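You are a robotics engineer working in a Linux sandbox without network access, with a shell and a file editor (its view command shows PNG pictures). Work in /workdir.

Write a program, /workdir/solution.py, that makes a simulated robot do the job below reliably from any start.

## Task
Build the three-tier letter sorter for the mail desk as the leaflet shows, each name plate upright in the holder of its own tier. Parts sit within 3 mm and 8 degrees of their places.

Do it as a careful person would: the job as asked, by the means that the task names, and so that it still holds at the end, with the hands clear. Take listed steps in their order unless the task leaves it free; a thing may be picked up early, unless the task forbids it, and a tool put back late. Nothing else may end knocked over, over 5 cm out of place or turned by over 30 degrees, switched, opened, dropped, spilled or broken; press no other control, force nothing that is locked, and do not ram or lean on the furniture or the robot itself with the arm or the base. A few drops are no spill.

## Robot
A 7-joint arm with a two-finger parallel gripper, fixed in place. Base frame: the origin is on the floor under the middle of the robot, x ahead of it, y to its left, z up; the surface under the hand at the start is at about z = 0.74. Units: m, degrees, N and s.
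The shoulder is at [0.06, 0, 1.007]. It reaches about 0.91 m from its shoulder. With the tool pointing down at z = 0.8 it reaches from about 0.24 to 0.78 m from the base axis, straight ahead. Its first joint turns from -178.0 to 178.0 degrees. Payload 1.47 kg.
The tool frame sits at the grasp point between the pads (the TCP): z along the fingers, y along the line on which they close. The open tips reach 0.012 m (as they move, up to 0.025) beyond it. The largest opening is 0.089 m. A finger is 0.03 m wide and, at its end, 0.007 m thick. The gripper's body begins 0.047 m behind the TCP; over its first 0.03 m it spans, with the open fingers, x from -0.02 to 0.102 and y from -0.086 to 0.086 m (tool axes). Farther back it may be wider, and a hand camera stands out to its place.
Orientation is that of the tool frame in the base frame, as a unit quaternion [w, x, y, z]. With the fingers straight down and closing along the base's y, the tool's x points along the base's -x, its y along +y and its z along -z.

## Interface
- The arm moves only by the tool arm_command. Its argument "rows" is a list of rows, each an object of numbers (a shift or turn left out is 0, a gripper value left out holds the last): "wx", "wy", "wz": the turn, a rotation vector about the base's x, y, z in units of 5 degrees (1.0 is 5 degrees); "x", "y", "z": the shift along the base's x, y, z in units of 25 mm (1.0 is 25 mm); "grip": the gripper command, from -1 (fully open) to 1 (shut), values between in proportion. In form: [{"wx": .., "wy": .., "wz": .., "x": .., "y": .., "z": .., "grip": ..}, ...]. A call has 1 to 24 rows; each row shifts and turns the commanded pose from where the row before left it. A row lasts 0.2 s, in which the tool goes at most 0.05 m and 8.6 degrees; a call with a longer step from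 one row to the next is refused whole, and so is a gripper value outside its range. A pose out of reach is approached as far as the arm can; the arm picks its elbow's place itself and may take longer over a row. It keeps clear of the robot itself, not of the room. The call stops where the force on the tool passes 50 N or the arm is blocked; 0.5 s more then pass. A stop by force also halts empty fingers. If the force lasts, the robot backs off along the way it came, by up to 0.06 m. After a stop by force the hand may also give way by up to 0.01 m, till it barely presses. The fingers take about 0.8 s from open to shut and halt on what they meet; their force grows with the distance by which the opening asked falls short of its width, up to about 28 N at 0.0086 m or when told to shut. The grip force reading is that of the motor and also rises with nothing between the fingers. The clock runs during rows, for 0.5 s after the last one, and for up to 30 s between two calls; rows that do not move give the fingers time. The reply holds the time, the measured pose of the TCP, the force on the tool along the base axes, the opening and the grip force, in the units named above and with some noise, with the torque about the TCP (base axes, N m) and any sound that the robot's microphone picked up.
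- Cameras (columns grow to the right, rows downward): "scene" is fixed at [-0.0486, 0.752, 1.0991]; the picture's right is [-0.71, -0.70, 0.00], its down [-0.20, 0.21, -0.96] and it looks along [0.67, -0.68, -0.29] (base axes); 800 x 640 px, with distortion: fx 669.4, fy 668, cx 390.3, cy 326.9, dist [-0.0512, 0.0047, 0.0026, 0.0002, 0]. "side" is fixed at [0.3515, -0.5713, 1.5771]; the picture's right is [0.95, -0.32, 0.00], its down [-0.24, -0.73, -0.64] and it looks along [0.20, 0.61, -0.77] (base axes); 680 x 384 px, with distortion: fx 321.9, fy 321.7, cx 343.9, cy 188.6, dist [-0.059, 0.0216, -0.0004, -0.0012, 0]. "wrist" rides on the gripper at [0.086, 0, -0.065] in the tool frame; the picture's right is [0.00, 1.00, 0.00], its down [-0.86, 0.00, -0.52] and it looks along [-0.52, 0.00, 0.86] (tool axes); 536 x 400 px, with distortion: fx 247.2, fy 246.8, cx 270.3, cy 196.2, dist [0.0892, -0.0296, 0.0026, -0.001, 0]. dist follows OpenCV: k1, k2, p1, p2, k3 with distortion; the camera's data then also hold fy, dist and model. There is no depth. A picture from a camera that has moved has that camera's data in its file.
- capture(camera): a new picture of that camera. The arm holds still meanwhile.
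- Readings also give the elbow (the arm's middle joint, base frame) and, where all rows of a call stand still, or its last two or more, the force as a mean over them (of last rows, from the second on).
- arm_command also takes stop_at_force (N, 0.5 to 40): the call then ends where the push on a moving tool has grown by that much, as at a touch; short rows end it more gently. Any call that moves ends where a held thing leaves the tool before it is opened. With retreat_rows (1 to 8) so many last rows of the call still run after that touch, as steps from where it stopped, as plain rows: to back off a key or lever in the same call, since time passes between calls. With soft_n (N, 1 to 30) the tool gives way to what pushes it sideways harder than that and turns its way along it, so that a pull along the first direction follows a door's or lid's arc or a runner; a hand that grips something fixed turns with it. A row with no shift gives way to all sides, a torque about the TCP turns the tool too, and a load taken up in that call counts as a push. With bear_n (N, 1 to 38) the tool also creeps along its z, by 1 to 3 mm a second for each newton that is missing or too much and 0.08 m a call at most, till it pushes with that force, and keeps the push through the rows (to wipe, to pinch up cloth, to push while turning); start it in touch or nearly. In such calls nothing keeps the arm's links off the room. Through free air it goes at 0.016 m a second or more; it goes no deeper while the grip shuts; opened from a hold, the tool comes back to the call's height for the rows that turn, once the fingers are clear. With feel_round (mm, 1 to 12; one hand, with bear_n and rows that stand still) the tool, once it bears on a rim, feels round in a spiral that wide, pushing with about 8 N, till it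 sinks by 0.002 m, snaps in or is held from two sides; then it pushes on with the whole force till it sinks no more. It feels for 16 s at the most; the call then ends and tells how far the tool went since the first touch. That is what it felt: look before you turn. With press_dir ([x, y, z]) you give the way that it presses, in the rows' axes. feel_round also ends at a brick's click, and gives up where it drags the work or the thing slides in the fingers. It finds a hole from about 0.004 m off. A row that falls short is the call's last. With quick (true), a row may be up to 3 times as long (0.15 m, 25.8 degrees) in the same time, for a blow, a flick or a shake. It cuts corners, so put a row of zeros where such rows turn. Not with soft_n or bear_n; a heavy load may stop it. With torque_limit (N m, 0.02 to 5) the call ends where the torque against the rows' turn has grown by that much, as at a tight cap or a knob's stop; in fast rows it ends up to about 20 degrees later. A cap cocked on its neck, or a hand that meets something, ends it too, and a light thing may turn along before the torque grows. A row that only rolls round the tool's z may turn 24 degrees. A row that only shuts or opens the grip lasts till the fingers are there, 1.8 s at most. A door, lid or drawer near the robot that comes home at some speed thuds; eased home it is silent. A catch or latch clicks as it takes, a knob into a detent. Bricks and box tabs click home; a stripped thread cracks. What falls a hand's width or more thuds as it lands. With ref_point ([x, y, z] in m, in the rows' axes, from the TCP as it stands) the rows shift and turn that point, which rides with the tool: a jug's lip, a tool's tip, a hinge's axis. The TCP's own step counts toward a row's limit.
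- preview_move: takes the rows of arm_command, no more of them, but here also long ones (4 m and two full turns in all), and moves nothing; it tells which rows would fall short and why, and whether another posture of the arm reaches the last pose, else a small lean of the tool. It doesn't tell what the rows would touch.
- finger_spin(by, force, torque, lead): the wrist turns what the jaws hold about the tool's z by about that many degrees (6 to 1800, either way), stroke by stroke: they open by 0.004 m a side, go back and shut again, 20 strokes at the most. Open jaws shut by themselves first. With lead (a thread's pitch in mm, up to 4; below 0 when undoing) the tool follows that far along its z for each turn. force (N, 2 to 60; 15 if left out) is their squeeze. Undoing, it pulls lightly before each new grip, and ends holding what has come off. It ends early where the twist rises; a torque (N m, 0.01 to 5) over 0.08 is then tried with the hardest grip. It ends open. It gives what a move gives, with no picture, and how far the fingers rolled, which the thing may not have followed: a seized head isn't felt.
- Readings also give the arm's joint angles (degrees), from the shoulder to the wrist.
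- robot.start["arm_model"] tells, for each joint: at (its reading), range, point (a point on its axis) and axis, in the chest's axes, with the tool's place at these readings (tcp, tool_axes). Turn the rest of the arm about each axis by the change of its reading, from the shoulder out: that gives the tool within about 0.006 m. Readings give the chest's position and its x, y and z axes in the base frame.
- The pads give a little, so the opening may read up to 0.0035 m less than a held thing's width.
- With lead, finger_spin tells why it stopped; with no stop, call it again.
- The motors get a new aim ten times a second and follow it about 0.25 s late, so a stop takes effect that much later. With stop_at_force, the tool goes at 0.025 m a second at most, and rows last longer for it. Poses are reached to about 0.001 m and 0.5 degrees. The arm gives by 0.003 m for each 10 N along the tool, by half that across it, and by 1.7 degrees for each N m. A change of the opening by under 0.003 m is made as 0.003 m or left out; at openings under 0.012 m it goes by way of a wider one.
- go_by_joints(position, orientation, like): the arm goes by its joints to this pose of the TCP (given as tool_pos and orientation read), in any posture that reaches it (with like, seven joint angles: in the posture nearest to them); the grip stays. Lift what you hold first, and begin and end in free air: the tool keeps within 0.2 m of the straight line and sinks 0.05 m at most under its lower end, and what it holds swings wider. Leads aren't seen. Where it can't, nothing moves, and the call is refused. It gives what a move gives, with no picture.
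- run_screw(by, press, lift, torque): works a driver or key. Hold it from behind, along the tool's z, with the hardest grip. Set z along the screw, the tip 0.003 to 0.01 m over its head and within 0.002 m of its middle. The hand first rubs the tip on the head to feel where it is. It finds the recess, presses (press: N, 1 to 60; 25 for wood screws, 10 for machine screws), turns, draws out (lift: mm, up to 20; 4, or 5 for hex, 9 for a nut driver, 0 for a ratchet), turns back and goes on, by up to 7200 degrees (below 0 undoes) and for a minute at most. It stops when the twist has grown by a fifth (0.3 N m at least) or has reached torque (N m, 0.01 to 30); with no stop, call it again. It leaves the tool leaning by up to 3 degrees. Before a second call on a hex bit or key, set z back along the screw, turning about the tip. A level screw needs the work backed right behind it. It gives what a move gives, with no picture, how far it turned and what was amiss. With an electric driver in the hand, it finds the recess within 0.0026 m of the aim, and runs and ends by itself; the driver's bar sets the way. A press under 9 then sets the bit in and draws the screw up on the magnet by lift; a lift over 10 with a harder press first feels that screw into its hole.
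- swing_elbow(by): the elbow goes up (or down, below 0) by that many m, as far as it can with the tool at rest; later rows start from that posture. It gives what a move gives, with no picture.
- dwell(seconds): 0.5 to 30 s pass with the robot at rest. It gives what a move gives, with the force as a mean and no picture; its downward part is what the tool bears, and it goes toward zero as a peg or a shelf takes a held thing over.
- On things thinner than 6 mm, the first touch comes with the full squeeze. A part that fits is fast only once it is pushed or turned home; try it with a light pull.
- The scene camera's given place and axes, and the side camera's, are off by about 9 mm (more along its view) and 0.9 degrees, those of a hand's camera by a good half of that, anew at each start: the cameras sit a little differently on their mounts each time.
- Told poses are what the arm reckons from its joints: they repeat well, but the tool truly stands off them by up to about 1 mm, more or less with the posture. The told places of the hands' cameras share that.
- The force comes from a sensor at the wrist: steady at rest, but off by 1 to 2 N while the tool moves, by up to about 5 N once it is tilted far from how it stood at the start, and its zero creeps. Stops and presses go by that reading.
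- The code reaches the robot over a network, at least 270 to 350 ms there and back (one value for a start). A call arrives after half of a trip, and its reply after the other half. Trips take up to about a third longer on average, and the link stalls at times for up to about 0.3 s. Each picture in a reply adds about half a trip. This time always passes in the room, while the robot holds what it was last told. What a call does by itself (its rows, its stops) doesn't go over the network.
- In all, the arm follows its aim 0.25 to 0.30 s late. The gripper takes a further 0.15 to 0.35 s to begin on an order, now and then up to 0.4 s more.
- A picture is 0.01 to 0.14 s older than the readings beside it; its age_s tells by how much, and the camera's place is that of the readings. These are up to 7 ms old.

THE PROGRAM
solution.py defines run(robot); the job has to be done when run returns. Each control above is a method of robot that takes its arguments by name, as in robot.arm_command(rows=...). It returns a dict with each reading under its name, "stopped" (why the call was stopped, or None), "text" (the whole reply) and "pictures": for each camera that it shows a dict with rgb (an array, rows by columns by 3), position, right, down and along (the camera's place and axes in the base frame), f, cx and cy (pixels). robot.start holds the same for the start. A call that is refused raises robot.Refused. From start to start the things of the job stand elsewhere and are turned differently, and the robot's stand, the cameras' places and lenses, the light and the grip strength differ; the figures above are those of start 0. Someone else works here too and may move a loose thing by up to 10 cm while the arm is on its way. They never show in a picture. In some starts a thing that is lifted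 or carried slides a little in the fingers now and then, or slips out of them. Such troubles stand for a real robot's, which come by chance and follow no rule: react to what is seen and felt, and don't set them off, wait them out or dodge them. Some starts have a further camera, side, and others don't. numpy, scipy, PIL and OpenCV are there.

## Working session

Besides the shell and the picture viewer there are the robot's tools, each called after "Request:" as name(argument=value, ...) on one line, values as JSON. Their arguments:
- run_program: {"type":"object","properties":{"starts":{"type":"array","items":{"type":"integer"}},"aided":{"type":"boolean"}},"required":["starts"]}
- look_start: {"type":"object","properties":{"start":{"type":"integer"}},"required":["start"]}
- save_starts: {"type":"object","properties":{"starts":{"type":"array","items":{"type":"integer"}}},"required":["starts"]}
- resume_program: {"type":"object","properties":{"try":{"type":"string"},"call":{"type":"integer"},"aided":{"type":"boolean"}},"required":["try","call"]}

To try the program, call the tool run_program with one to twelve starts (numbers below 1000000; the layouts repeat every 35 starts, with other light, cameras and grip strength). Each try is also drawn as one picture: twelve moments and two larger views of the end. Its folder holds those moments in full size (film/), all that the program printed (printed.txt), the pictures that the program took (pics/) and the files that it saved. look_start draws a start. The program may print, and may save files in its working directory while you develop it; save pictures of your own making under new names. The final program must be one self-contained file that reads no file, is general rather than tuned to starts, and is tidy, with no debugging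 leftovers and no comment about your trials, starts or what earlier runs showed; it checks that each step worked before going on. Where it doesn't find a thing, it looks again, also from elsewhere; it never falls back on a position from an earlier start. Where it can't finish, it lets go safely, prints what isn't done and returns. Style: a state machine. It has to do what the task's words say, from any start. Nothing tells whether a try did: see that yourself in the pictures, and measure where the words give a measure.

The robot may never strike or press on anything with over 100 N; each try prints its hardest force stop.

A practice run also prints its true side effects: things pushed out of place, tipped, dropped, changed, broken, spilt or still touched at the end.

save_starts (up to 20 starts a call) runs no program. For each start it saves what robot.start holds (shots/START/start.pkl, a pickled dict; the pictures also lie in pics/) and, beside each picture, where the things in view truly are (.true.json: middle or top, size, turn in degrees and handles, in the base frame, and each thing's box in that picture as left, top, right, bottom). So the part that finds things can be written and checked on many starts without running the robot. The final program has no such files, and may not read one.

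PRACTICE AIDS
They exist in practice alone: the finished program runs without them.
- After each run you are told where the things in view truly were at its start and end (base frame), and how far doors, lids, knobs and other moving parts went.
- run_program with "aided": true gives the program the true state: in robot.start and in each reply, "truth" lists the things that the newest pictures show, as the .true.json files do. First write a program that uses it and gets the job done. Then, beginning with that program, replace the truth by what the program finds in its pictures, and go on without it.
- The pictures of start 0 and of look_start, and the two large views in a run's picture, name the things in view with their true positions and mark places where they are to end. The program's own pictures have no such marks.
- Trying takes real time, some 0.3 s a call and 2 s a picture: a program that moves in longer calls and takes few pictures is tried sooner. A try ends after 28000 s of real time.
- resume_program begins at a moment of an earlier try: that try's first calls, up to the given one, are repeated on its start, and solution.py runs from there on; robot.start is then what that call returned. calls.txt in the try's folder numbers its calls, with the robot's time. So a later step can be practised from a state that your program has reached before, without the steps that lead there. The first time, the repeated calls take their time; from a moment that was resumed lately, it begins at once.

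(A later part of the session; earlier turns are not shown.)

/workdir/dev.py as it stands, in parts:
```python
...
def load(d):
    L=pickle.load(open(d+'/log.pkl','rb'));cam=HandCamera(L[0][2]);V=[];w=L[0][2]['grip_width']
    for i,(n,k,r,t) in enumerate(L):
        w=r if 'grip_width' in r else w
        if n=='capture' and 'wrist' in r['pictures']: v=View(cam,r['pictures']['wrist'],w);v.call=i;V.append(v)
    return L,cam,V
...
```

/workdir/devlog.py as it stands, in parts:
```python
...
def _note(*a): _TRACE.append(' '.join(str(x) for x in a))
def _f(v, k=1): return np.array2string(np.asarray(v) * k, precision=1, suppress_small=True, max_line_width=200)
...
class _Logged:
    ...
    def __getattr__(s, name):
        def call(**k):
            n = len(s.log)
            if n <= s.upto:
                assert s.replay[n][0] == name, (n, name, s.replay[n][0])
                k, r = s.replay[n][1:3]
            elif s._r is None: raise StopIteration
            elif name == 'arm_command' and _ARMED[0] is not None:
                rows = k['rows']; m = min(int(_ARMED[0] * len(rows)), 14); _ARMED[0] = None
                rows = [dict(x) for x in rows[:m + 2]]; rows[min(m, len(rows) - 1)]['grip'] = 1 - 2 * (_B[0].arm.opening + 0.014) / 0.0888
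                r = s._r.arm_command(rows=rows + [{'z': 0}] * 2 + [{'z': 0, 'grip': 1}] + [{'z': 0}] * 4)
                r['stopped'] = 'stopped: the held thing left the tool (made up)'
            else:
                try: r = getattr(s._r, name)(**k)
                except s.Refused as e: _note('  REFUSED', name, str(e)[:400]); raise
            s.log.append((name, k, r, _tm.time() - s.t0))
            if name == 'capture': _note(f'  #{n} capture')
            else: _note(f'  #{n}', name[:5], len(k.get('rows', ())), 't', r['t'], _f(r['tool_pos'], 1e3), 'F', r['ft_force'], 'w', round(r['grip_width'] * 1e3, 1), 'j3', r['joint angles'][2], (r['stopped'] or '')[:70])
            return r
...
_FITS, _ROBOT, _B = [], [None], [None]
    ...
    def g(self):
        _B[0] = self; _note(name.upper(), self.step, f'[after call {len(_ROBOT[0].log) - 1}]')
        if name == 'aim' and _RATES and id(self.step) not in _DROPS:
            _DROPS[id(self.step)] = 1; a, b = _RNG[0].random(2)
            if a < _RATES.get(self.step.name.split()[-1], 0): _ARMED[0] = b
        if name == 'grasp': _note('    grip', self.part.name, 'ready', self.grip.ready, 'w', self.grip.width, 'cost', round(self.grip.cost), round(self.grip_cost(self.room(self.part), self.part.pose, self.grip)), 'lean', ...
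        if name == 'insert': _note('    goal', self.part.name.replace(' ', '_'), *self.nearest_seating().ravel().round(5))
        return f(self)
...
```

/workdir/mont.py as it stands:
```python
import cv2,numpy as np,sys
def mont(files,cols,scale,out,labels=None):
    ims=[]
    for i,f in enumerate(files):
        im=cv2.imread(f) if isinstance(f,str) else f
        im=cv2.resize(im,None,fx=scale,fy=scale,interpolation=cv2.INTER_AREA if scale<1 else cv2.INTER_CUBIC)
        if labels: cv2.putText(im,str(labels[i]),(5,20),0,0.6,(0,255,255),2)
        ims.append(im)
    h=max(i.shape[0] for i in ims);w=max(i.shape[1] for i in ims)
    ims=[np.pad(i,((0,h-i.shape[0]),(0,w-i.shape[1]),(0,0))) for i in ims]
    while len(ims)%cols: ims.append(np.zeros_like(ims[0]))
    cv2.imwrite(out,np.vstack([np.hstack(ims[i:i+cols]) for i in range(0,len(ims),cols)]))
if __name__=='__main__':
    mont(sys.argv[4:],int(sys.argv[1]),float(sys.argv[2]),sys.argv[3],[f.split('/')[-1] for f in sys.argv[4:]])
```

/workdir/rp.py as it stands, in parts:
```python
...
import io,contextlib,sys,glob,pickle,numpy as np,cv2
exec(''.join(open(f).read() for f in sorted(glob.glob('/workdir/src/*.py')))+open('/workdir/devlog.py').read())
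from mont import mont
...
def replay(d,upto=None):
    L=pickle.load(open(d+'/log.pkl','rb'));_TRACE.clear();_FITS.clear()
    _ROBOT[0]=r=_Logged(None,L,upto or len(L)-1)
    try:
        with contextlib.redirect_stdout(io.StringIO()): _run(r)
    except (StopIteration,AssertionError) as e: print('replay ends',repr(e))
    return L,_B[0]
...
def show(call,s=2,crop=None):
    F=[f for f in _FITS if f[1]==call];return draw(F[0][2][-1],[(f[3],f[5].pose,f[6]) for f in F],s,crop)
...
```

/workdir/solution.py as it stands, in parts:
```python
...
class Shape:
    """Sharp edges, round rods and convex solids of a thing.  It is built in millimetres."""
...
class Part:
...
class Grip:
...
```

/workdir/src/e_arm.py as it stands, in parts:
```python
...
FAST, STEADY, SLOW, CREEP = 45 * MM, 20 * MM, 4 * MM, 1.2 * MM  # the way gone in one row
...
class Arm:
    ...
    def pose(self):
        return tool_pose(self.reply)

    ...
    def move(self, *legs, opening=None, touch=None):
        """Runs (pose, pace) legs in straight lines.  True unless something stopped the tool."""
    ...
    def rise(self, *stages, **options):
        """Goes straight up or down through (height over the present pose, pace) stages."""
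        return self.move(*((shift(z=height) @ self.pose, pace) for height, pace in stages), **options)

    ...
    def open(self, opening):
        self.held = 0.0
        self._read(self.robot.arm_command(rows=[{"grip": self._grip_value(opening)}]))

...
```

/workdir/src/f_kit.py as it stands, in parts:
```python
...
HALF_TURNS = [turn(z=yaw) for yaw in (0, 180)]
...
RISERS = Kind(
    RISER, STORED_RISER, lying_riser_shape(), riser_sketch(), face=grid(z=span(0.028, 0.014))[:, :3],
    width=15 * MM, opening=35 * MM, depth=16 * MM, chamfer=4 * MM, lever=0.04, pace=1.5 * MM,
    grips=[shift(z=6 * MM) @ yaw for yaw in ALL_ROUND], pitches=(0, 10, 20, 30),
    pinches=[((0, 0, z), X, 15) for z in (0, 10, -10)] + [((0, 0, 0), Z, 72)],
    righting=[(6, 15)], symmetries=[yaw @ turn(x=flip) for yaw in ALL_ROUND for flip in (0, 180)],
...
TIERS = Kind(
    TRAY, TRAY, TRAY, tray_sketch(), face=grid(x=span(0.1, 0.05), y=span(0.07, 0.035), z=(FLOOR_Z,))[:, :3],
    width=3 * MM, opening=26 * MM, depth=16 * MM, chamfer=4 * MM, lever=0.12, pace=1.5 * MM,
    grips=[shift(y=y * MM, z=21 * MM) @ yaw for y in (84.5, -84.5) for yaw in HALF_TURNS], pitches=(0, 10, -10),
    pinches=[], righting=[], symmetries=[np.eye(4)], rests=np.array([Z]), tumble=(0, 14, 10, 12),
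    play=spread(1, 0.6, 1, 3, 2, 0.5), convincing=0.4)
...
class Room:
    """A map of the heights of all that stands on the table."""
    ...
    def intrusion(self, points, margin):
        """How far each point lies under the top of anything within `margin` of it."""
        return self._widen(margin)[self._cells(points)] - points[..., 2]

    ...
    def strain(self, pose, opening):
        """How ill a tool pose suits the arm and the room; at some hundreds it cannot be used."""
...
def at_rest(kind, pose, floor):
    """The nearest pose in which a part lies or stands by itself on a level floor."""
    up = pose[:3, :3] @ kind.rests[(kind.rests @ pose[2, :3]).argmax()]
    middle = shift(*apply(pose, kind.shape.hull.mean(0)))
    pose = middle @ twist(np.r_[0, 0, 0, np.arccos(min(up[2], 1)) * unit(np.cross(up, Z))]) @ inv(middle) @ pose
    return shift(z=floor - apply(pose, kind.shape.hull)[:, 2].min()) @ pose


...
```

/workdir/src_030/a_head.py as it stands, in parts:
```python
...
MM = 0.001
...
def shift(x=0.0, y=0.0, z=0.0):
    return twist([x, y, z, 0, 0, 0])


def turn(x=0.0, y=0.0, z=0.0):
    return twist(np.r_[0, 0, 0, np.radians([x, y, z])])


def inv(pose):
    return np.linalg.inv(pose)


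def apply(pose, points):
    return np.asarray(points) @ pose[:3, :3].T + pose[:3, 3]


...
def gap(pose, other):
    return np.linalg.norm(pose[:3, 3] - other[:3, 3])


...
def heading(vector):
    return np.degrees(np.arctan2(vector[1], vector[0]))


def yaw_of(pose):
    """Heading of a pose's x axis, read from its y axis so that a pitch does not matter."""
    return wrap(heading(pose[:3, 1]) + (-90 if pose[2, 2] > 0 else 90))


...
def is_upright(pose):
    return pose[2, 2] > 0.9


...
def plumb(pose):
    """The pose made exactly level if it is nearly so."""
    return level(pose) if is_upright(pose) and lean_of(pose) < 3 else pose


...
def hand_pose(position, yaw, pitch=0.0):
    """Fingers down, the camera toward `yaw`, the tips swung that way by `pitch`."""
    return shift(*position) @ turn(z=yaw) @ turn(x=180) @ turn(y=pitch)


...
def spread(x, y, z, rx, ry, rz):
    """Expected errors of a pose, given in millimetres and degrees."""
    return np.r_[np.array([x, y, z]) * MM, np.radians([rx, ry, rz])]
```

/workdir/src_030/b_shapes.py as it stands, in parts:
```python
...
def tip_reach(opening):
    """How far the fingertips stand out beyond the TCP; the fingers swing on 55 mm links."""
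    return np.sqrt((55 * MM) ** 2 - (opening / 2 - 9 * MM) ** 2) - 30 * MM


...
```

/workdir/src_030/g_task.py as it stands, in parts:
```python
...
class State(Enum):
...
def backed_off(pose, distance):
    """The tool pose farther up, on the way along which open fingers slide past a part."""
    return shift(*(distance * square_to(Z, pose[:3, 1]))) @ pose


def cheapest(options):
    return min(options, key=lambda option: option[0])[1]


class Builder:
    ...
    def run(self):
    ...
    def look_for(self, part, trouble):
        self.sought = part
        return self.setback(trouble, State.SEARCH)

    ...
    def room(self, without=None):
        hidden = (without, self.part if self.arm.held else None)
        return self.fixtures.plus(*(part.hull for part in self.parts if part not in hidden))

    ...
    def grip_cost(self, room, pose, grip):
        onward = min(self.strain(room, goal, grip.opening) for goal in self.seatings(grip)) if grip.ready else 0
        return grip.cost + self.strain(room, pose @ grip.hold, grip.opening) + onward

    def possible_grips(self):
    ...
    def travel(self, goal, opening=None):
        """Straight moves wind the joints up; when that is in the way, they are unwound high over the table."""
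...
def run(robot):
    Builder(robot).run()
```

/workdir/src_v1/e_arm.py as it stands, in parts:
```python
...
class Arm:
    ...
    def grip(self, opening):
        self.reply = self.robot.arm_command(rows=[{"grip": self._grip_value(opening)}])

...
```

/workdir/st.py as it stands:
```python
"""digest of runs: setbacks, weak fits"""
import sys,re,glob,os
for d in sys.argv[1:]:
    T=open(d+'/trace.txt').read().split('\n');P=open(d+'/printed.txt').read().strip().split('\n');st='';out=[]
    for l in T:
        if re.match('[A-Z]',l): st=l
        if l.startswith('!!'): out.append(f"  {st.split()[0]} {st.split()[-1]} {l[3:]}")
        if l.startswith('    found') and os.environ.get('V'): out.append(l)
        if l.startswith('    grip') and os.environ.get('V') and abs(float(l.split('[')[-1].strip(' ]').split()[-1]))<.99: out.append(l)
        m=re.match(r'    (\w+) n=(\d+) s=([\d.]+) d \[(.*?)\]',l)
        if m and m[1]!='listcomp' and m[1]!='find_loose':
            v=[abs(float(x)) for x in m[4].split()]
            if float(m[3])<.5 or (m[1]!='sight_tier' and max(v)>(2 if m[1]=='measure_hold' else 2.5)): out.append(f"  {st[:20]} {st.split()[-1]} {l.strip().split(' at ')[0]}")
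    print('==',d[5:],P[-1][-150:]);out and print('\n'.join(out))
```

```bash
cd /workdir; for s in 121 130 48; do V=1 python st.py runs/031_start$s | cut -c1-170 | grep -v found | tail -12; done; grep -h "grip .* ready False" runs/02[0-6]*/trace.txt | awk '{for(i=1;i<=NF;i++) if($i=="cost") print $(i+2)}' | sort -n | tr '\n' ' '
```

```text
    grip riser ready False w 0.015 cost 148 924 lean 25 part [ 571.9 -242.9  759.2] [1.  0.2 0. ]
  GRASP 431] the fingers did not get hold of the riser
    grip riser ready False w 0.07200000000000001 cost 157 536 lean 25 part [ 573.  -245.3  759.3] [-1.  -0.1  0. ]
  GRASP 443] the fingers did not get hold of the riser
    grip riser ready False w 0.015 cost 148 976 lean 25 part [ 572.2 -243.4  759.1] [1.  0.2 0. ]
  GRASP 454] the fingers did not get hold of the riser
    grip riser ready False w 0.015 cost 119 1025 lean 0 part [ 572.3 -243.6  759.3] [1.  0.2 0. ]
  GRASP 466] the fingers did not get hold of the riser
    grip riser ready False w 0.015 cost 148 1075 lean 25 part [ 572.5 -243.7  759.3] [-1.  -0.2  0. ]
  GRASP 477] the fingers did not get hold of the riser
    grip riser ready False w 0.07200000000000001 cost 157 1122 lean 25 part [ 572.7 -243.4  759.3] [1.  0.2 0. ]
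  GRASP 490] the fingers did not get hold of the riser
  GRASP 311] the fingers did not get hold of the riser
    grip riser ready False w 0.015 cost 148 327 lean 25 part [ 518.5 -269.9  777.7] [-0.5  0.4  0.8]
  GRASP 330] the fingers did not get hold of the riser
    grip riser ready False w 0.015 cost 148 385 lean 25 part [ 520.  -270.6  778.2] [-0.5  0.4  0.8]
  GRASP 347] the fingers did not get hold of the riser
    grip riser ready False w 0.015 cost 119 483 lean 0 part [ 520.4 -270.5  778.1] [-0.5  0.4  0.8]
  GRASP 365] the fingers did not get hold of the riser
    grip riser ready False w 0.015 cost 148 487 lean 25 part [ 519.3 -270.6  777.6] [-0.4  0.3  0.8]
  GRASP 382] the fingers did not get hold of the riser
    grip riser ready False w 0.015 cost 143 509 lean 25 part [ 520.9 -270.5  778.2] [-0.5  0.4  0.8]
  GRASP 400] the fingers did not get hold of the riser
  CHOOSE 557] no riser is known
    grip hoop ready False w 0.008 cost 127 831 lean 0 part [326.  176.2 913.3] [-0.1 -1.  -0.1]
  GRASP 402] the fingers did not get hold of the hoop
    grip hoop ready False w 0.008 cost 117 870 lean 0 part [326.1 176.1 913.4] [-0.1 -1.  -0.1]
  GRASP 413] the fingers did not get hold of the hoop
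    grip hoop ready False w 0.008 cost 156 890 lean 25 part [326.1 176.1 913.3] [-0.1 -1.  -0.1]
  GRASP 425] the fingers did not get hold of the hoop
    grip hoop ready False w 0.008 cost 156 902 lean 25 part [326.3 176.  913.5] [-0.1 -1.  -0.1]
  GRASP 439] the fingers did not get hold of the hoop
    grip hoop ready False w 0.008 cost 156 916 lean 25 part [326.2 176.1 913.3] [-0.1 -1.  -0.1]
  GRASP 449] the fingers did not get hold of the hoop
    grip hoop ready False w 0.008 cost 127 952 lean 0 part [326.3 176.1 913.5] [-0.1 -1.  -0.1]
  GRASP 460] the fingers did not get hold of the hoop
104 104 104 105 111 112 117 122 142 144 167 169 172 181 202 206 210 211 212 215 219 232 235 236 242 242 243 245 251 269 309 662 
```

```bash
cd /workdir; cat > ed.py <<'E'
def sub(f,a,b,n=1):
    f={'a':'src/a_head.py','b':'src/b_shapes.py','c':'src/c_vision.py','d':'src/d_find.py','e':'src/e_arm.py','k':'src/f_kit.py','g':'src/g_task.py'}.get(f,f)
    s=open(f).read(); assert s.count(a)>=1,(f,a); assert n==0 or s.count(a)==n,(f,a,s.count(a)); open(f,'w').write(s.replace(a,b))
E
python - <<'E'
from ed import sub
sub('a','''where it should be), SET_DOWN (it needs a better grip)''','''where it should be), DRAG (it lies too close to something to be gripped),
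                    SET_DOWN (it needs a better grip)''')
sub('a','from dataclasses import dataclass','from dataclasses import dataclass, replace')
sub('k','''    symmetries: list
''','''    spots: list         # in millimetres, where fingertips may press on it to draw it along
    symmetries: list
''')
sub('k','''shows it to be there
''','''shows it to be there
    certain: float      # the least support of a fit that shows it to be in its seat
''')
sub('k','''    righting=[(9, 60)], symmetries=HALF_TURNS, rests=np.array([Y, -Y]), tumble=(90, 45, 35, 180),
    play=spread(0.2, 0.4, 0.2, 0.1, 0.2, 0.05), convincing=0.5)''','''    righting=[(9, 60)], spots=[(x, 0, z) for x in (0, 20, -20) for z in (0, 9, -9)],
    symmetries=HALF_TURNS, rests=np.array([Y, -Y]), tumble=(90, 45, 35, 180),
    play=spread(0.2, 0.4, 0.2, 0.1, 0.2, 0.05), convincing=0.5, certain=0.58)''')
sub('k','''    pinches=[((0, 0, z), X, 15) for z in (0, 10, -10)] + [((0, 0, 0), Z, 72)],
    righting=[(6, 15)], symmetries=[''','''    pinches=([((0, 0, z), X, 15) for z in (0, 10, -10)] + [((0, 0, z), X, 8) for z in (38, -38)]
             + [((0, 0, 0), Z, 72)]),
    righting=[(6, 15)], spots=[(0, 0, z) for z in (0, 10, -10)],
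    symmetries=[''')
sub('k','0.5, 0.01), convincing=0.45)','0.5, 0.01), convincing=0.45, certain=0.5)')
sub('k','''    righting=[], symmetries=HALF_TURNS, rests''','''    righting=[], spots=[(x, 0, 59) for x in (0, 30, -30, 60, -60)] + [(x, 0, z) for x in (85, -85) for z in (18, 38)],
    symmetries=HALF_TURNS, rests''')
sub('k','0.5, 0.3), convincing=0.45)','0.5, 0.3), convincing=0.45, certain=0.66)')
sub('k','''pinches=[], righting=[], symmetries''','''pinches=[], righting=[], spots=[], symmetries''')
sub('k','0.5), convincing=0.4)','0.5), convincing=0.52, certain=0.6)')
sub('k','''def floor_places(''','''def pressing_places(part):
    """Tool poses in which shut fingertips rest on a fallen part."""
    for spot, yaw, aside in itertools.product(part.kind.spots, range(0, 360, 90), (0, 10, -10)):
        above = hand_pose(apply(part.pose, np.multiply(spot, MM)), heading(part.pose[:3, 2]) + yaw) @ shift(aside * MM)
        hull = apply(inv(above), part.hull)
        yield above @ shift(z=hull[(abs(hull[:, :2]) < (15 * MM, 7 * MM)).all(1), 2].min() - tip_reach(0))


def dragging_ways(part):
    """Shifts by which a fallen part may be drawn along; a riser would only roll if drawn sideways."""
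    yaws = heading(part.pose[:3, 2]) + np.arange(0, 360, 180 if part.kind is RISERS else 45)
    return [shift(*(length * turn(z=yaw)[:3, 0])) for yaw in yaws for length in (0.025, 0.045)]


def floor_places(''')
sub('e','''    def move(self, *legs, opening=None, touch=None):
        """Runs (pose, pace) legs in straight lines.  True unless something stopped the tool."""''','''    def move(self, *legs, opening=None, touch=None, bearing_down=None):
        """Runs (pose, pace) legs in straight lines.  True unless something stopped the tool."""''')
sub('e','''        options = {"stop_at_force": touch} if touch else {}
''','''        options = {name: force for name, force in (("stop_at_force", touch), ("bear_n", bearing_down)) if force}
''')
sub('g','''    SET_DOWN = auto()
''','''    DRAG = auto()
    SET_DOWN = auto()
''')
sub('g','''MOST_SETBACKS = 14      # within one step of the leaflet
''','''MOST_SETBACKS = 18      # within one step of the leaflet
AWKWARD = 220           # the cost of a grip that is likely to fail
''')
sub('g','''        self.sought = None  ''','''        self.stroke = None      # where the tool starts to drag the part, and how it shifts
        self.sought = None  ''')
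sub('g','''    def possible_grips(self):
        part, kind = self.part, self.part.kind
''','''    def possible_grips(self, part):
        kind = part.kind
''')
sub('g','''        return pinches(part)

''','''        return pinches(part)

    def best_grip(self, room, part):
        """(cost, grip), or no grip at all."""
        options = [(self.grip_cost(room, part.pose, grip), grip) for grip in self.possible_grips(part)]
        return min(options, key=lambda option: option[0], default=(np.inf, None))

    def best_stroke(self, room, part):
        """(cost, stroke) of dragging a fallen part; the cost includes that of the grip afterward."""
        starts, options = sorted(pressing_places(part), key=lambda pose: self.strain(room, pose, 0))[:20], []
        for way in dragging_ways(part):
            dragged = replace(part, pose=at_rest(part.kind, way @ part.pose, part.hull[:, 2].min()))
            afterward = self.best_grip(room, dragged)[0] + 2e4 * max(0, room.intrusion(dragged.hull, 0).max() - 3 * MM)
            options += [(afterward + (self.strain(room, start, 0) + room.strain(way @ start, 0)) / 2, (start, way))
                        for start in starts]
        return min(options, key=lambda option: option[0])

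''')
sub('g','''        part.pose, grips = plumb(part.pose), self.possible_grips()
        if not grips:
            return self.look_for(part, f"the {part.name} offers no grip")
        self.grip = cheapest((self.grip_cost(room, part.pose, grip), grip) for grip in grips)
''','''        part.pose = plumb(part.pose)
        cost, self.grip = self.best_grip(room, part)
        cost += 100 * sum(gap(pose, part.pose) < 0.05 for pose in self.failed)
        if cost > AWKWARD and part.kind.spots and not is_upright(part.pose):
            dragging_cost, self.stroke = self.best_stroke(room, part)
            if dragging_cost < cost:
                return State.DRAG
        if self.grip is None:
            return self.look_for(part, f"the {part.name} offers no grip")
''')
sub('g','''        if not grip.grounded:
            return arm.move((backed_off(goal, 0.04), STEADY), (goal, 5 * MM), touch=8)
''','''        if not grip.grounded:
            arrived = arm.move((backed_off(goal, 0.04), STEADY), (goal, 5 * MM), touch=8)
            near_enough = not arrived and not grip.ready and gap(arm.pose, goal) < 6 * MM
            if near_enough:
                grip.hold = inv(part.pose) @ arm.pose
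            return arrived or near_enough
''')
sub('g','return result.support > TIERS.convincing','return result.support > 0.4')
sub('g','result.support < part.kind.convincing or not','result.support < part.kind.certain or not')
sub('g','''    def put_down(self):''','''    def drag(self):
        """Presses shut fingertips on a fallen part and draws it to where they can get round it."""
        arm, part, (start, way) = self.arm, self.part, self.stroke
        touched = (self.travel(shift(z=0.05) @ start, 0)
                   and not arm.move((shift(z=0.012) @ start, 5 * MM), (shift(z=-0.008) @ start, CREEP / 2), touch=3))
        if touched and arm.height < start[2, 3] + 5 * MM and arm.move((way @ arm.pose, SLOW / 2), touch=8, bearing_down=4):
            part.pose, self.failed = way @ part.pose, []
        else:
            self.failed.append(start)
        arm.rise((3 * MM, CREEP), (0.05, STEADY))
        return self.look_for(part, f"the {part.name} lay too close to something to be gripped")

    def put_down(self):''')
E
cat >> devlog.py <<'E'
_best_stroke = Builder.best_stroke
def _bs(self, room, part):
    r = _best_stroke(self, room, part); _note('    stroke cost', round(r[0]), 'vs grip', round(min(self.best_grip(room, part)[0], 9999)), 'start', _f(r[1][0][:3, 3], 1e3), round(yaw_of(r[1][0])), 'way', _f(r[1][1][:3, 3], 1e3), 'part', _f(part.pose[:3, 3], 1e3), _f(part.pose[:3, 2])); return r
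Builder.best_stroke = _bs
E
cat > oldway.py <<'E'
def _replaying(): return _ROBOT[0] is not None and len(_ROBOT[0].log) - 1 < _ROBOT[0].upto
Room.strain = lambda *a: (_old_strain if _replaying() else _new_strain)(*a)
_pinches = pinches
def pinches(part): return [g for g in _pinches(part) if not (_replaying() and part.kind is RISERS and g.width < .01)]
_bs2 = Builder.best_stroke
Builder.best_stroke = lambda *a: (np.inf, None) if _replaying() else _bs2(*a)
E
cat oldstrain.py oldway.py > old.py; cat stop.py
grep -n "^INSPECT\|^SEARCH\|^LOST" runs/031_start121/trace.txt | tail -28 | head -12;  grep -n "^INSPECT\|^SEARCH\|^LOST" runs/031_start130/trace.txt | tail -34 | head -12; grep -n "^INSPECT\|^SEARCH\|^LOST" runs/031_start48/trace.txt | tail -32 | head -8
```

```text
_STOP_AFTER = 1
_to = Builder.tick_off
def _to2(self):
    s = _to(self)
    return State.DONE if len(_ROBOT[0].log) > _REPLAY[1] + 1 else s
Builder.tick_off = _to2
532:SEARCH riser onto the blue tier [after call 331]
540:INSPECT riser onto the blue tier [after call 337]
549:SEARCH riser onto the blue tier [after call 342]
557:INSPECT riser onto the blue tier [after call 348]
566:SEARCH riser onto the blue tier [after call 353]
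576:INSPECT riser onto the blue tier [after call 361]
584:SEARCH riser onto the blue tier [after call 365]
593:INSPECT riser onto the blue tier [after call 372]
602:SEARCH riser onto the blue tier [after call 377]
610:INSPECT riser onto the blue tier [after call 383]
618:SEARCH riser onto the blue tier [after call 387]
627:INSPECT riser onto the blue tier [after call 394]
210:INSPECT riser onto the black tier [after call 125]
240:INSPECT blue tier onto the black tier [after call 141]
272:INSPECT yellow plate onto the blue tier [after call 159]
302:INSPECT riser onto the blue tier [after call 175]
313:LOST riser onto the blue tier [after call 181]
317:SEARCH riser onto the blue tier [after call 183]
327:INSPECT riser onto the blue tier [after call 189]
337:SEARCH riser onto the blue tier [after call 195]
348:INSPECT riser onto the blue tier [after call 202]
368:SEARCH riser onto the blue tier [after call 217]
378:INSPECT riser onto the blue tier [after call 224]
407:INSPECT riser onto the blue tier [after call 240]
475:INSPECT hoop onto the white tier [after call 265]
504:INSPECT hoop onto the white tier [after call 280]
513:LOST hoop onto the white tier [after call 285]
517:SEARCH hoop onto the white tier [after call 287]
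526:INSPECT hoop onto the white tier [after call 293]
539:LOST hoop onto the white tier [after call 301]
543:SEARCH hoop onto the white tier [after call 303]
552:INSPECT hoop onto the white tier [after call 309]
```

```bash
cd /workdir; python - <<'E'
from ed import sub
sub('k','''    pinches=([((0, 0, z), X, 15) for z in (0, 10, -10)] + [((0, 0, z), X, 8) for z in (38, -38)]
             + [((0, 0, 0), Z, 72)]),
''','''    pinches=[((0, 0, z), X, 15) for z in (0, 10, -10)] + [((0, 0, 0), Z, 72)],
''')
E
cat > t24.py <<'E'
import sys,rp
from rp import *
exec(open('old.py').read(),rp.__dict__)
d,n=sys.argv[1],int(sys.argv[2])
L,b=replay(glob.glob('runs/'+d+'*')[0],n)
print('\n'.join(TRACE[-int(sys.argv[3]):]))
E
grep -n "^INSPECT\|^SEARCH\|^LOST" runs/031_start130/trace.txt | sed -n 20,30p; (python t24.py 031_start121 337 5 & python t24.py 031_start48 309 5; wait)
```

```text
378:INSPECT riser onto the blue tier [after call 224]
407:INSPECT riser onto the blue tier [after call 240]
419:LOST riser onto the blue tier [after call 247]
423:SEARCH riser onto the blue tier [after call 249]
439:INSPECT riser onto the blue tier [after call 262]
447:SEARCH riser onto the blue tier [after call 266]
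465:INSPECT riser onto the blue tier [after call 281]
473:SEARCH riser onto the blue tier [after call 285]
481:INSPECT riser onto the blue tier [after call 291]
489:SEARCH riser onto the blue tier [after call 295]
507:INSPECT riser onto the blue tier [after call 310]
replay ends StopIteration()
    follow_stack n=1474 s=0.84 d [ 0.1 -0.4  0.1  0.   0.  -0.1] at [347.9 177.5 900.2] -176.5
    found ('[327.  176.4 913.8]', '[-0.1 -1.  -0.1]', -6)
INSPECT hoop onto the white tier [after call 309]
    stroke cost 106 vs grip 677 start [410.8 159.7 944.2] 84 way [ 4.6 44.8  0. ] part [327.  176.4 913.8] [-0.1 -1.  -0.1]
DRAG hoop onto the white tier [after call 309]
replay ends AssertionError((205, 'arm_command', 'capture'))
  #200 arm_c 24 t 592.8 [406.7 169.4 827.1] F [-1.9, 1.4, -0.5] w 14.8 j3 2.4 
  #201 arm_c 5 t 594.7 [405.7 169.7 826.1] F [-1.0, 1.6, -0.3] w 14.8 j3 2.4 
  #202 arm_c 14 t 597.4 [405.9 169.8 816.8] F [-1.7, 1.4, 0.7] w 14.8 j3 2.4 stopped in row 10: the force on the tool changed by as much as was ask
  #203 arm_c 1 t 598.9 [405.9 169.8 816.8] F [-1.4, 1.6, -0.1] w 26.6 j3 2.4 
  #204 arm_c 4 t 600.5 [405.7 169.6 866.7] F [-1.5, 1.7, -0.6] w 26.6 j3 2.7 
```

```bash
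cd /workdir; python t24.py 031_start121 337 400 > v/2.txt & python t24.py 031_start130 262 4; wait; diff <(cut -c1-150 v/2.txt | tail -40) <(cut -c1-150 runs/031_start121/trace.txt | grep -B39 "#204 ") | head -20
```

```text
replay ends AssertionError((213, 'go_by_joints', 'arm_command'))
!! the fingers did not get hold of the riser
SEARCH riser onto the blue tier [after call 210]
  #211 arm_c 24 t 575.4 [427.   75.7 878.9] F [-1.2, -0.4, -0.2] w 14.8 j3 -2.5 
  #212 arm_c 10 t 578.2 [437.6  88.6 879.3] F [-1.0, -0.3, 0.0] w 14.8 j3 -6.1 
1d0
<   #177 arm_c 1 t 524.4 [496.2  77.9 769.5] F [-0.4, 0.2, -0.6] w 14.8 j3 -9.3 
13,14c12,13
<     follow_stack n=1751 s=0.67 d [-0.1 -0.   0.8 -0.  -0.   0.1] at [478.4  68.  739.6] 2.0
<     found ('[504.6  84.1 751.3]', '[0.9 0.5 0. ]', -150)
---
>     follow_stack n=1742 s=0.67 d [-0.1 -0.   0.8 -0.  -0.   0.1] at [478.4  68.  739.6] 2.0
>     found ('[504.4  84.1 751.2]', '[0.9 0.5 0. ]', -151)
18c17
<     grip riser ready True w 0.015 cost 0 16 lean 52 part [504.6  84.1 751.1] [ 0.9  0.5 -0. ]
---
>     grip riser ready True w 0.015 cost 0 16 lean 52 part [504.4  84.1 751.2] [0.9 0.5 0. ]
29,30c28,29
<     measure_hold n=92 s=0.65 d [-0.4 -0.2  0.8  0.1 -0.4 -0. ] at [389.3 158.9 836.7] 121.8
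<     refit n=260 s=0.63 d [-0.8  0.  -0.8  0.  -0.2  0.1] at [477.7  68.1 738.9] 2.0
---
>     measure_hold n=90 s=0.63 d [-0.  -0.2  0.6  0.1 -0.6 -0. ] at [389.7 159.1 836.9] 121.8
>     refit n=257 s=0.63 d [-0.8  0.  -0.8  0.  -0.2  0.1] at [477.6  68.1 738.9] 2.0
32c31
<     goal riser 0.67389 0.53164 -0.51307 0.40665 0.42055 -0.84696 -0.32525 0.16971 -0.60747 0.00341 -0.79434 0.81607 0.0 0.0 0.0 1.0
```

```bash
cd /workdir; mkdir -p snaps; cat > snap.py <<'E'
"""snap.py SRC RUN CALL...: saves the builder's knowledge on entering the first state after that call"""
import io,contextlib,sys,glob,pickle,numpy as np,cv2
src,run_,calls=sys.argv[1],sys.argv[2],[int(c) for c in sys.argv[3:]]
dev=open('/workdir/devlog.py').read()
if 'def best_stroke' not in open(f'/workdir/{src}/g_task.py').read(): dev=dev[:dev.index('_best_stroke =')]
exec(''.join(open(f).read() for f in sorted(glob.glob(f'/workdir/{src}/*.py')))+dev)
def wrap_(name):
    f=getattr(Builder,name)
    def g(b):
        n=len(_ROBOT[0].log)-1
        if n in calls:
            calls.remove(n)
            sh=lambda p:'shape' if p.shape is p.kind.shape else 'stored' if p.shape is p.kind.stored else p.shape.__dict__
            ix=lambda p:b.parts.index(p) if p in b.parts else None
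            pickle.dump(dict(state=name,start=L[0][2],reply=b.arm.reply,held=b.arm.held,error=b.arm.camera.error,done=[s.done for s in b.steps],heights=b.fixtures.heights,
              parts=[(p.name,p.pose,sh(p),p.home,p.placed) for p in b.parts],part=ix(b.part),sought=ix(b.sought),grip=b.grip.__dict__ if b.grip else None),open(f'/workdir/snaps/{run_}_{n}.pkl','wb'))
            print('saved',n,name,b.step)
            if not calls: raise SystemExit
        return f(b)
    setattr(Builder,name,g)
for s in State:
    if s is not State.DONE: wrap_(s.name.lower())
L=pickle.load(open(f'runs/{run_}/log.pkl','rb'))
_ROBOT[0]=r=_Logged(None,L,len(L)-1)
import builtins;pr=print
def print(*a):
    if a[0]=='saved': pr(*a)
_run(r)
E
cat > fromsnap.py <<'E'

def _restore(robot, file):
    S = _pk.load(open(file, 'rb'))
    class _R: start = S['start']
    b = Builder(_R); b.arm.robot = robot; b.arm.reply = robot.start if robot and robot._r else S['reply']; b.arm.held = S['held']; b.arm.camera.error = S['error']
    for s, d in zip(b.steps, S['done']): s.done = d
    b.fixtures = Room(S['heights'])
    for name, pose, sh, home, placed in S['parts']:
        p = Part(name, pose, None, home, placed)
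        if isinstance(sh, str): p.shape = getattr(p.kind, sh)
        else: p.shape = Shape(1); p.shape.__dict__.update(sh)
        b.parts.append(p)
    b.part, b.sought = (None if S[k] is None else b.parts[S[k]] for k in ('part', 'sought'))
    b.grip = Grip(**S['grip']) if S['grip'] else None
    return b, S['state']
def _run(robot):
    b, first = _restore(robot, _SNAP)
    b.survey = lambda: State[first.upper()]
    b.run()
_to = Builder.tick_off
def _to2(self):
    _to(self); return State.DONE if _ONE else State.CHOOSE
Builder.tick_off = _to2
_ONE = True
E
cat > mksnap.sh <<'E'
#!/bin/bash
cd /workdir; ./mk.sh; cat fromsnap.py >> solution.py; echo "_SNAP='/workdir/snaps/$1_$2.pkl'" >> solution.py; [ -n "$3" ] && echo "_ONE=False" >> solution.py; python -m py_compile solution.py
E
chmod +x mksnap.sh
(python snap.py src_030 031_start121 337 & python snap.py src_030 031_start130 262; wait; python snap.py src_030 031_start48 309) 2>&1 | tail
```

```text
  File "/workdir/snap.py", line 19, in g
    return f(b)
  File "<string>", line 2011, in g
  File "<string>", line 1762, in aim
  File "<string>", line 1544, in travel
  File "<string>", line 978, in unflip
  File "<string>", line 965, in _repose
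  File "<string>", line 1968, in call
AssertionError: (312, 'go_by_joints', 'arm_command')
saved 309 inspect hoop onto the white tier
```

```bash
cd /workdir; python - <<'E'
from ed import sub
sub('devlog.py','''                assert s.replay[n][0] == name''','''                if name == 'go_by_joints' and s.replay[n][0] != name: raise s.Refused('as in the log')
                assert s.replay[n][0] == name''')
E
(python snap.py src_030 031_start121 337 2>&1 | tail -3 & python snap.py src_030 031_start130 262 2>&1 | tail -3; wait); ls snaps; ./mksnap.sh 031_start48 309
```

```text
saved 262 inspect riser onto the blue tier
saved 337 inspect riser onto the blue tier
031_start121_337.pkl
031_start130_262.pkl
031_start48_309.pkl
```

Request:
resume_program(try="031_start48", call=309, aided=true)

```text
start 48: the program ran to its end; ended at 1206 s after 128 calls; force stops 0; side effects: none; picture: runs/032_start48/film.png
truly, at the start (base frame, m): black letter tier middle [0.351, 0.177, 0.76], turned 93.0 degrees; blue letter tier middle [0.427, 0.414, 0.768], turned -90.0 degrees; tier riser middle [0.355, 0.588, 0.786], turned -90.0 degrees; tier riser middle [0.41, 0.588, 0.786], turned -90.0 degrees; tier riser middle [0.465, 0.588, 0.786], turned -90.0 degrees; tier riser middle [0.52, 0.588, 0.786], turned -90.0 degrees; carrying hoop middle [0.258, 0.41, 0.781], turned 0.0 degrees; red name plate middle [0.258, 0.578, 0.763], turned -90.0 degrees; yellow name plate middle [0.303, 0.578, 0.763], turned -90.0 degrees; white letter tier middle [0.405, -0.074, 0.768], turned 2.0 degrees; tier riser middle [0.355, -0.248, 0.786], turned -90.0 degrees; tier riser middle [0.41, -0.248, 0.786], turned -90.0 degrees; tier riser middle [0.465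, -0.248, 0.786], turned -90.0 degrees; tier riser middle [0.52, -0.248, 0.786], turned -90.0 degrees; carrying hoop middle [0.258, -0.07, 0.781], turned 0.0 degrees; green name plate middle [0.275, -0.238, 0.763], turned -90.0 degrees
truly, at the end (base frame, m): black letter tier middle [0.352, 0.177, 0.76], turned 93.0 degrees; blue letter tier middle [0.353, 0.177, 0.84], turned 93.0 degrees; tier riser middle [0.268, 0.078, 0.8], turned 149.0 degrees; tier riser middle [0.256, 0.265, 0.8], turned -60.0 degrees; tier riser middle [0.438, 0.088, 0.8], turned -117.0 degrees; tier riser middle [0.427, 0.275, 0.8], turned -117.0 degrees; carrying hoop middle [0.353, 0.083, 0.955], turned -87.0 degrees; red name plate middle [0.472, 0.184, 0.759], turned -87.0 degrees; yellow name plate middle [0.472, 0.184, 0.839], turned -86.0 degrees; white letter tier middle [0.353, 0.177, 0.92], turned 93.0 degrees; tier riser middle [0.269, 0.078, 0.88], turned -26.0 degrees; tier riser middle [0.257, 0.266, 0.88], turned 5.0 degrees; tier riser middle [0.438, 0.087, 0.88], turned -56.0 degrees; tier riser middle [0.427, 0.275, 0.88], turned -24.0 degrees; carrying hoop middle [0.343, 0.271, 0.955], turned 93.0 degrees; green name plate middle [0.473, 0.183, 0.919], turned -87.0 degrees
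Setback: the hoop lay too close to something to be gripped.
Setback: the hoop lay too close to something to be gripped.
Setback: the hoop has to be taken afresh.
Setback: the hoop did not go in as expected.
Setback: the hoop did not go in as expected.
Setback: the hoop did not go in as expected.
Setback: the hoop did not go in as expected.
Setback: the hoop has to be taken afresh.
```

```bash
cd /workdir; grep -v "capture\|follow_stack" runs/032_start48/trace.txt | cut -c1-165 | awk '/^DRAG/{p=1} /^SEARCH/{p=0} /^(INSERT|PROBE)/{q++; if(q<4)p=1} /^AIM/{p=0} p||!/#/' | cut -c1-150 | head -75
```

```text
INSPECT hoop onto the white tier [after call 0]
    stroke cost 106 vs grip 677 start [410.8 159.7 944.2] 84 way [ 4.6 44.8  0. ] part [327.  176.4 913.8] [-0.1 -1.  -0.1]
DRAG hoop onto the white tier [after call 0]
  #1 arm_c 12 t 819.8 [411.  159.3 994.5] F [0.0, 1.6, -0.3] w 0.0 j3 -18.6 
  #2 arm_c 24 t 825.4 [410.9 160.2 946.6] F [-0.7, 1.6, 0.1] w 0.0 j3 -19.3 
  #3 arm_c 18 t 828.1 [411.1 160.4 943.4] F [-0.6, 1.0, 0.9] w 0.0 j3 -19.3 stopped in row 9: the force on the tool changed by as much as was aske
  #4 arm_c 23 t 833.8 [415.8 203.4 928.6] F [-0.2, 1.8, 0.0] w 0.0 j3 -16.8 stopped in row 23: the force on the tool changed by as much as was ask
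  #5 arm_c 6 t 835.9 [416.4 203.1 978.9] F [-0.2, 1.9, -0.2] w 0.0 j3 -15.9 
!! the hoop lay too close to something to be gripped
SEARCH hoop onto the white tier [after call 5]
    found ('[325.1 180.4 913.2]', '[-0.1 -1.  -0.1]', -7)
INSPECT hoop onto the white tier [after call 12]
    stroke cost 108 vs grip 521 start [407.7 153.4 943.7] 84 way [ 4.9 44.7  0. ] part [325.1 180.4 913.2] [-0.1 -1.  -0.1]
DRAG hoop onto the white tier [after call 12]
  #13 arm_c 6 t 868.2 [ 315.6  185.7 1130.5] F [-0.6, 1.7, 0.2] w 88.9 j3 -28.0 
  #14 go_by 0 t 870.5 [ 408.4  153.  1130. ] F [-0.7, 1.7, 0.2] w 88.9 j3 -0.8 
  #15 arm_c 6 t 872.5 [406.7 154.1 993.2] F [-0.3, 1.6, 0.2] w 0.0 j3 -0.6 
  #16 arm_c 24 t 878.2 [407.8 153.1 946.5] F [-0.4, 1.9, 0.3] w 0.0 j3 -0.6 
  #17 arm_c 18 t 881.1 [408.2 153.4 943.3] F [-0.6, 1.9, 1.0] w 0.0 j3 -0.5 stopped in row 10: the force on the tool changed by as much as was ask
  #18 arm_c 23 t 886.6 [412.2 196.2 943.2] F [-0.2, 0.5, 3.0] w 0.0 j3 2.7 
  #19 arm_c 6 t 888.6 [412.  196.7 991.6] F [-0.8, 2.1, -0.3] w 0.0 j3 2.7 
!! the hoop lay too close to something to be gripped
SEARCH hoop onto the white tier [after call 19]
    find_loose n=298 s=0.41 d [-0.8 -1.7 -0.3 -1.6  0.  -0.4] at [342.6 272.4 923.7] -176.9
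    found ('[325.  203.1 913.1]', '[ 0.1 -1.  -0.1]', 7)
INSPECT hoop onto the white tier [after call 28]
GRASP hoop onto the white tier [after call 30]
    grip hoop ready False w 0.008 cost 127 210 lean 0 part [325.  203.1 913.1] [ 0.1 -1.  -0.1]
SET_DOWN hoop onto the white tier [after call 35]
!! the hoop has to be taken afresh
SEARCH hoop onto the white tier [after call 41]
    found ('[269.6 213.  868.8]', '[ 0. -0.  1.]', -131)
INSPECT hoop onto the white tier [after call 47]
    refit n=68 s=0.73 d [-1.2 -4.1 -0.2 -0.   0.   0.7] at [267.3 216.6 868.6] -130.6
GRASP hoop onto the white tier [after call 49]
    grip hoop ready True w 0.008 cost 0 9 lean 0 part [267.3 216.6 868.6] [-0. -0.  1.]
AIM hoop onto the white tier [after call 52]
    measure_hold n=60 s=0.61 d [-0.3 -0.7 -0.2 -0.7 -0.  -0.1] at [343.7 240.6 962. ] -176.5
    refit n=247 s=0.83 d [-0.   0.5  0.   0.2  0.1 -0. ] at [347.9 176.7 900.2] -176.4
INSERT hoop onto the white tier [after call 54]
    goal hoop 0.99815 0.06074 0.00393 0.34263 0.0607 -0.99812 0.00881 0.27009 0.00446 -0.00856 -0.99995 0.99456 0.0 0.0 0.0 1.0
  #55 arm_c 4 t 1005.2 [ 342.   270.8 1025.3] F [-0.5, 1.3, -0.1] w 7.3 j3 5.0 
  #56 arm_c 10 t 1008.1 [ 342.7  269.4 1012.7] F [-0.6, 1.8, 0.3] w 7.3 j3 5.0 
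  #57 arm_c 24 t 1013.7 [ 343.8  269.4 1005.3] F [-0.8, 1.8, 0.0] w 7.3 j3 5.0 
  #58 arm_c 3 t 1015.2 [ 342.5  269.4 1004.8] F [-0.7, 1.6, 0.6] w 7.3 j3 5.1 
  #59 arm_c 14 t 1018.9 [342.8 269.5 984.9] F [-0.4, 2.7, 0.2] w 7.3 j3 5.3 
PROBE hoop onto the white tier [after call 59]
  #60 arm_c 11 t 1022.0 [ 343.4  269.6 1029.3] F [-0.7, 1.5, 0.0] w 7.3 j3 5.3 
  #61 arm_c 2 t 1023.3 [ 334.9  269.4 1028.6] F [-0.6, 1.1, 0.2] w 7.3 j3 3.3 
  #62 arm_c 19 t 1028.0 [ 335.3  269.7 1000.1] F [-0.5, 1.6, 0.4] w 7.3 j3 3.5 
  #63 arm_c 3 t 1029.4 [ 335.1  269.3 1019.9] F [-0.1, 1.7, 0.2] w 7.3 j3 3.6 
!! the hoop did not go in as expected
AIM hoop onto the white tier [after call 63]
    measure_hold n=62 s=0.60 d [-0.4 -0.  -0.2  0.1  0.1  0. ] at [343.5 241.3 962.3] -176.7
    refit n=237 s=0.80 d [ 0.  -0.1 -0.1  0.2  0.1  0. ] at [347.9 176.8 900.1] -176.4
INSERT hoop onto the white tier [after call 65]
    goal hoop 0.99814 0.06095 0.00208 0.34299 0.06093 -0.99812 0.00596 0.2702 0.00244 -0.00583 -0.99998 0.9943 0.0 0.0 0.0 1.0
  #66 arm_c 4 t 1033.7 [ 342.8  270.5 1025.2] F [-0.5, 1.6, 0.2] w 7.3 j3 3.8 
  #67 arm_c 10 t 1036.6 [ 343.2  270.5 1012.5] F [-0.7, 1.9, 0.1] w 7.3 j3 3.6 
  #68 arm_c 2 t 1037.9 [ 342.6  269.7 1012.4] F [-0.7, 1.7, 0.5] w 7.3 j3 3.8 
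  #69 arm_c 24 t 1043.5 [ 344.3  269.8 1005.3] F [-0.6, 1.7, 0.1] w 7.3 j3 3.8 
  #70 arm_c 3 t 1045.1 [ 343.2  270.7 1004. ] F [-0.6, 1.5, 0.3] w 7.3 j3 4.0 
  #71 arm_c 14 t 1048.8 [342.9 269.8 985.1] F [-0.3, 1.8, 0.6] w 7.3 j3 4.1 
PROBE hoop onto the white tier [after call 71]
  #72 arm_c 11 t 1051.8 [ 342.9  270.1 1027.8] F [-0.4, 1.6, 0.1] w 7.3 j3 4.3 
  #73 arm_c 2 t 1053.1 [ 336.2  269.8 1028. ] F [-0.3, 1.6, 0.0] w 7.3 j3 4.7 
  #74 arm_c 19 t 1057.8 [336.4 269.3 999.7] F [-0.1, 1.2, 0.4] w 7.3 j3 4.7 
  #75 arm_c 3 t 1059.3 [ 336.1  269.3 1019.3] F [-0.1, 1.3, 0.2] w 7.3 j3 4.7 
!! the hoop did not go in as expected
AIM hoop onto the white tier [after call 75]
    measure_hold n=62 s=0.60 d [-0.1  0.  -0.1  0.1  0.1  0. ] at [343.5 241.  962.5] -176.3
    refit n=244 s=0.81 d [ 0.1 -0.   0.1  0.3  0.1  0. ] at [347.8 176.8 900.2] -176.4
INSERT hoop onto the white tier [after call 77]
    goal hoop 0.9981 0.06169 -0.00013 0.34297 0.06169 -0.99809 0.00274 0.27035 4e-05 -0.00274 -1.0 0.99411 0.0 0.0 0.0 1.0
PROBE hoop onto the white tier [after call 86]
```

```bash
cd /workdir; cat > rs.py <<'E'
"""rs.py RUN SNAP scale call... : replay of a run that began at a snapshot, drawing the fits"""
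import rp,sys
from rp import *
exec(open('fromsnap.py').read(),rp.__dict__)
rp._SNAP='snaps/'+sys.argv[2]+'.pkl';rp._ONE=False
calls=list(map(int,sys.argv[4:]))
L,b=replay('runs/'+sys.argv[1],max(calls)+1)
mont([show(c,int(sys.argv[3])) for c in calls],min(2,len(calls)),1,'v/a.png',sys.argv[4:])
E
sed -i 's/robot.start if robot and robot._r else S\[.reply.\]/robot.start/' fromsnap.py; rm -f v/a.png; python rs.py 032_start48 031_start48_309 2 49 54
```

```text
replay ends StopIteration()
```

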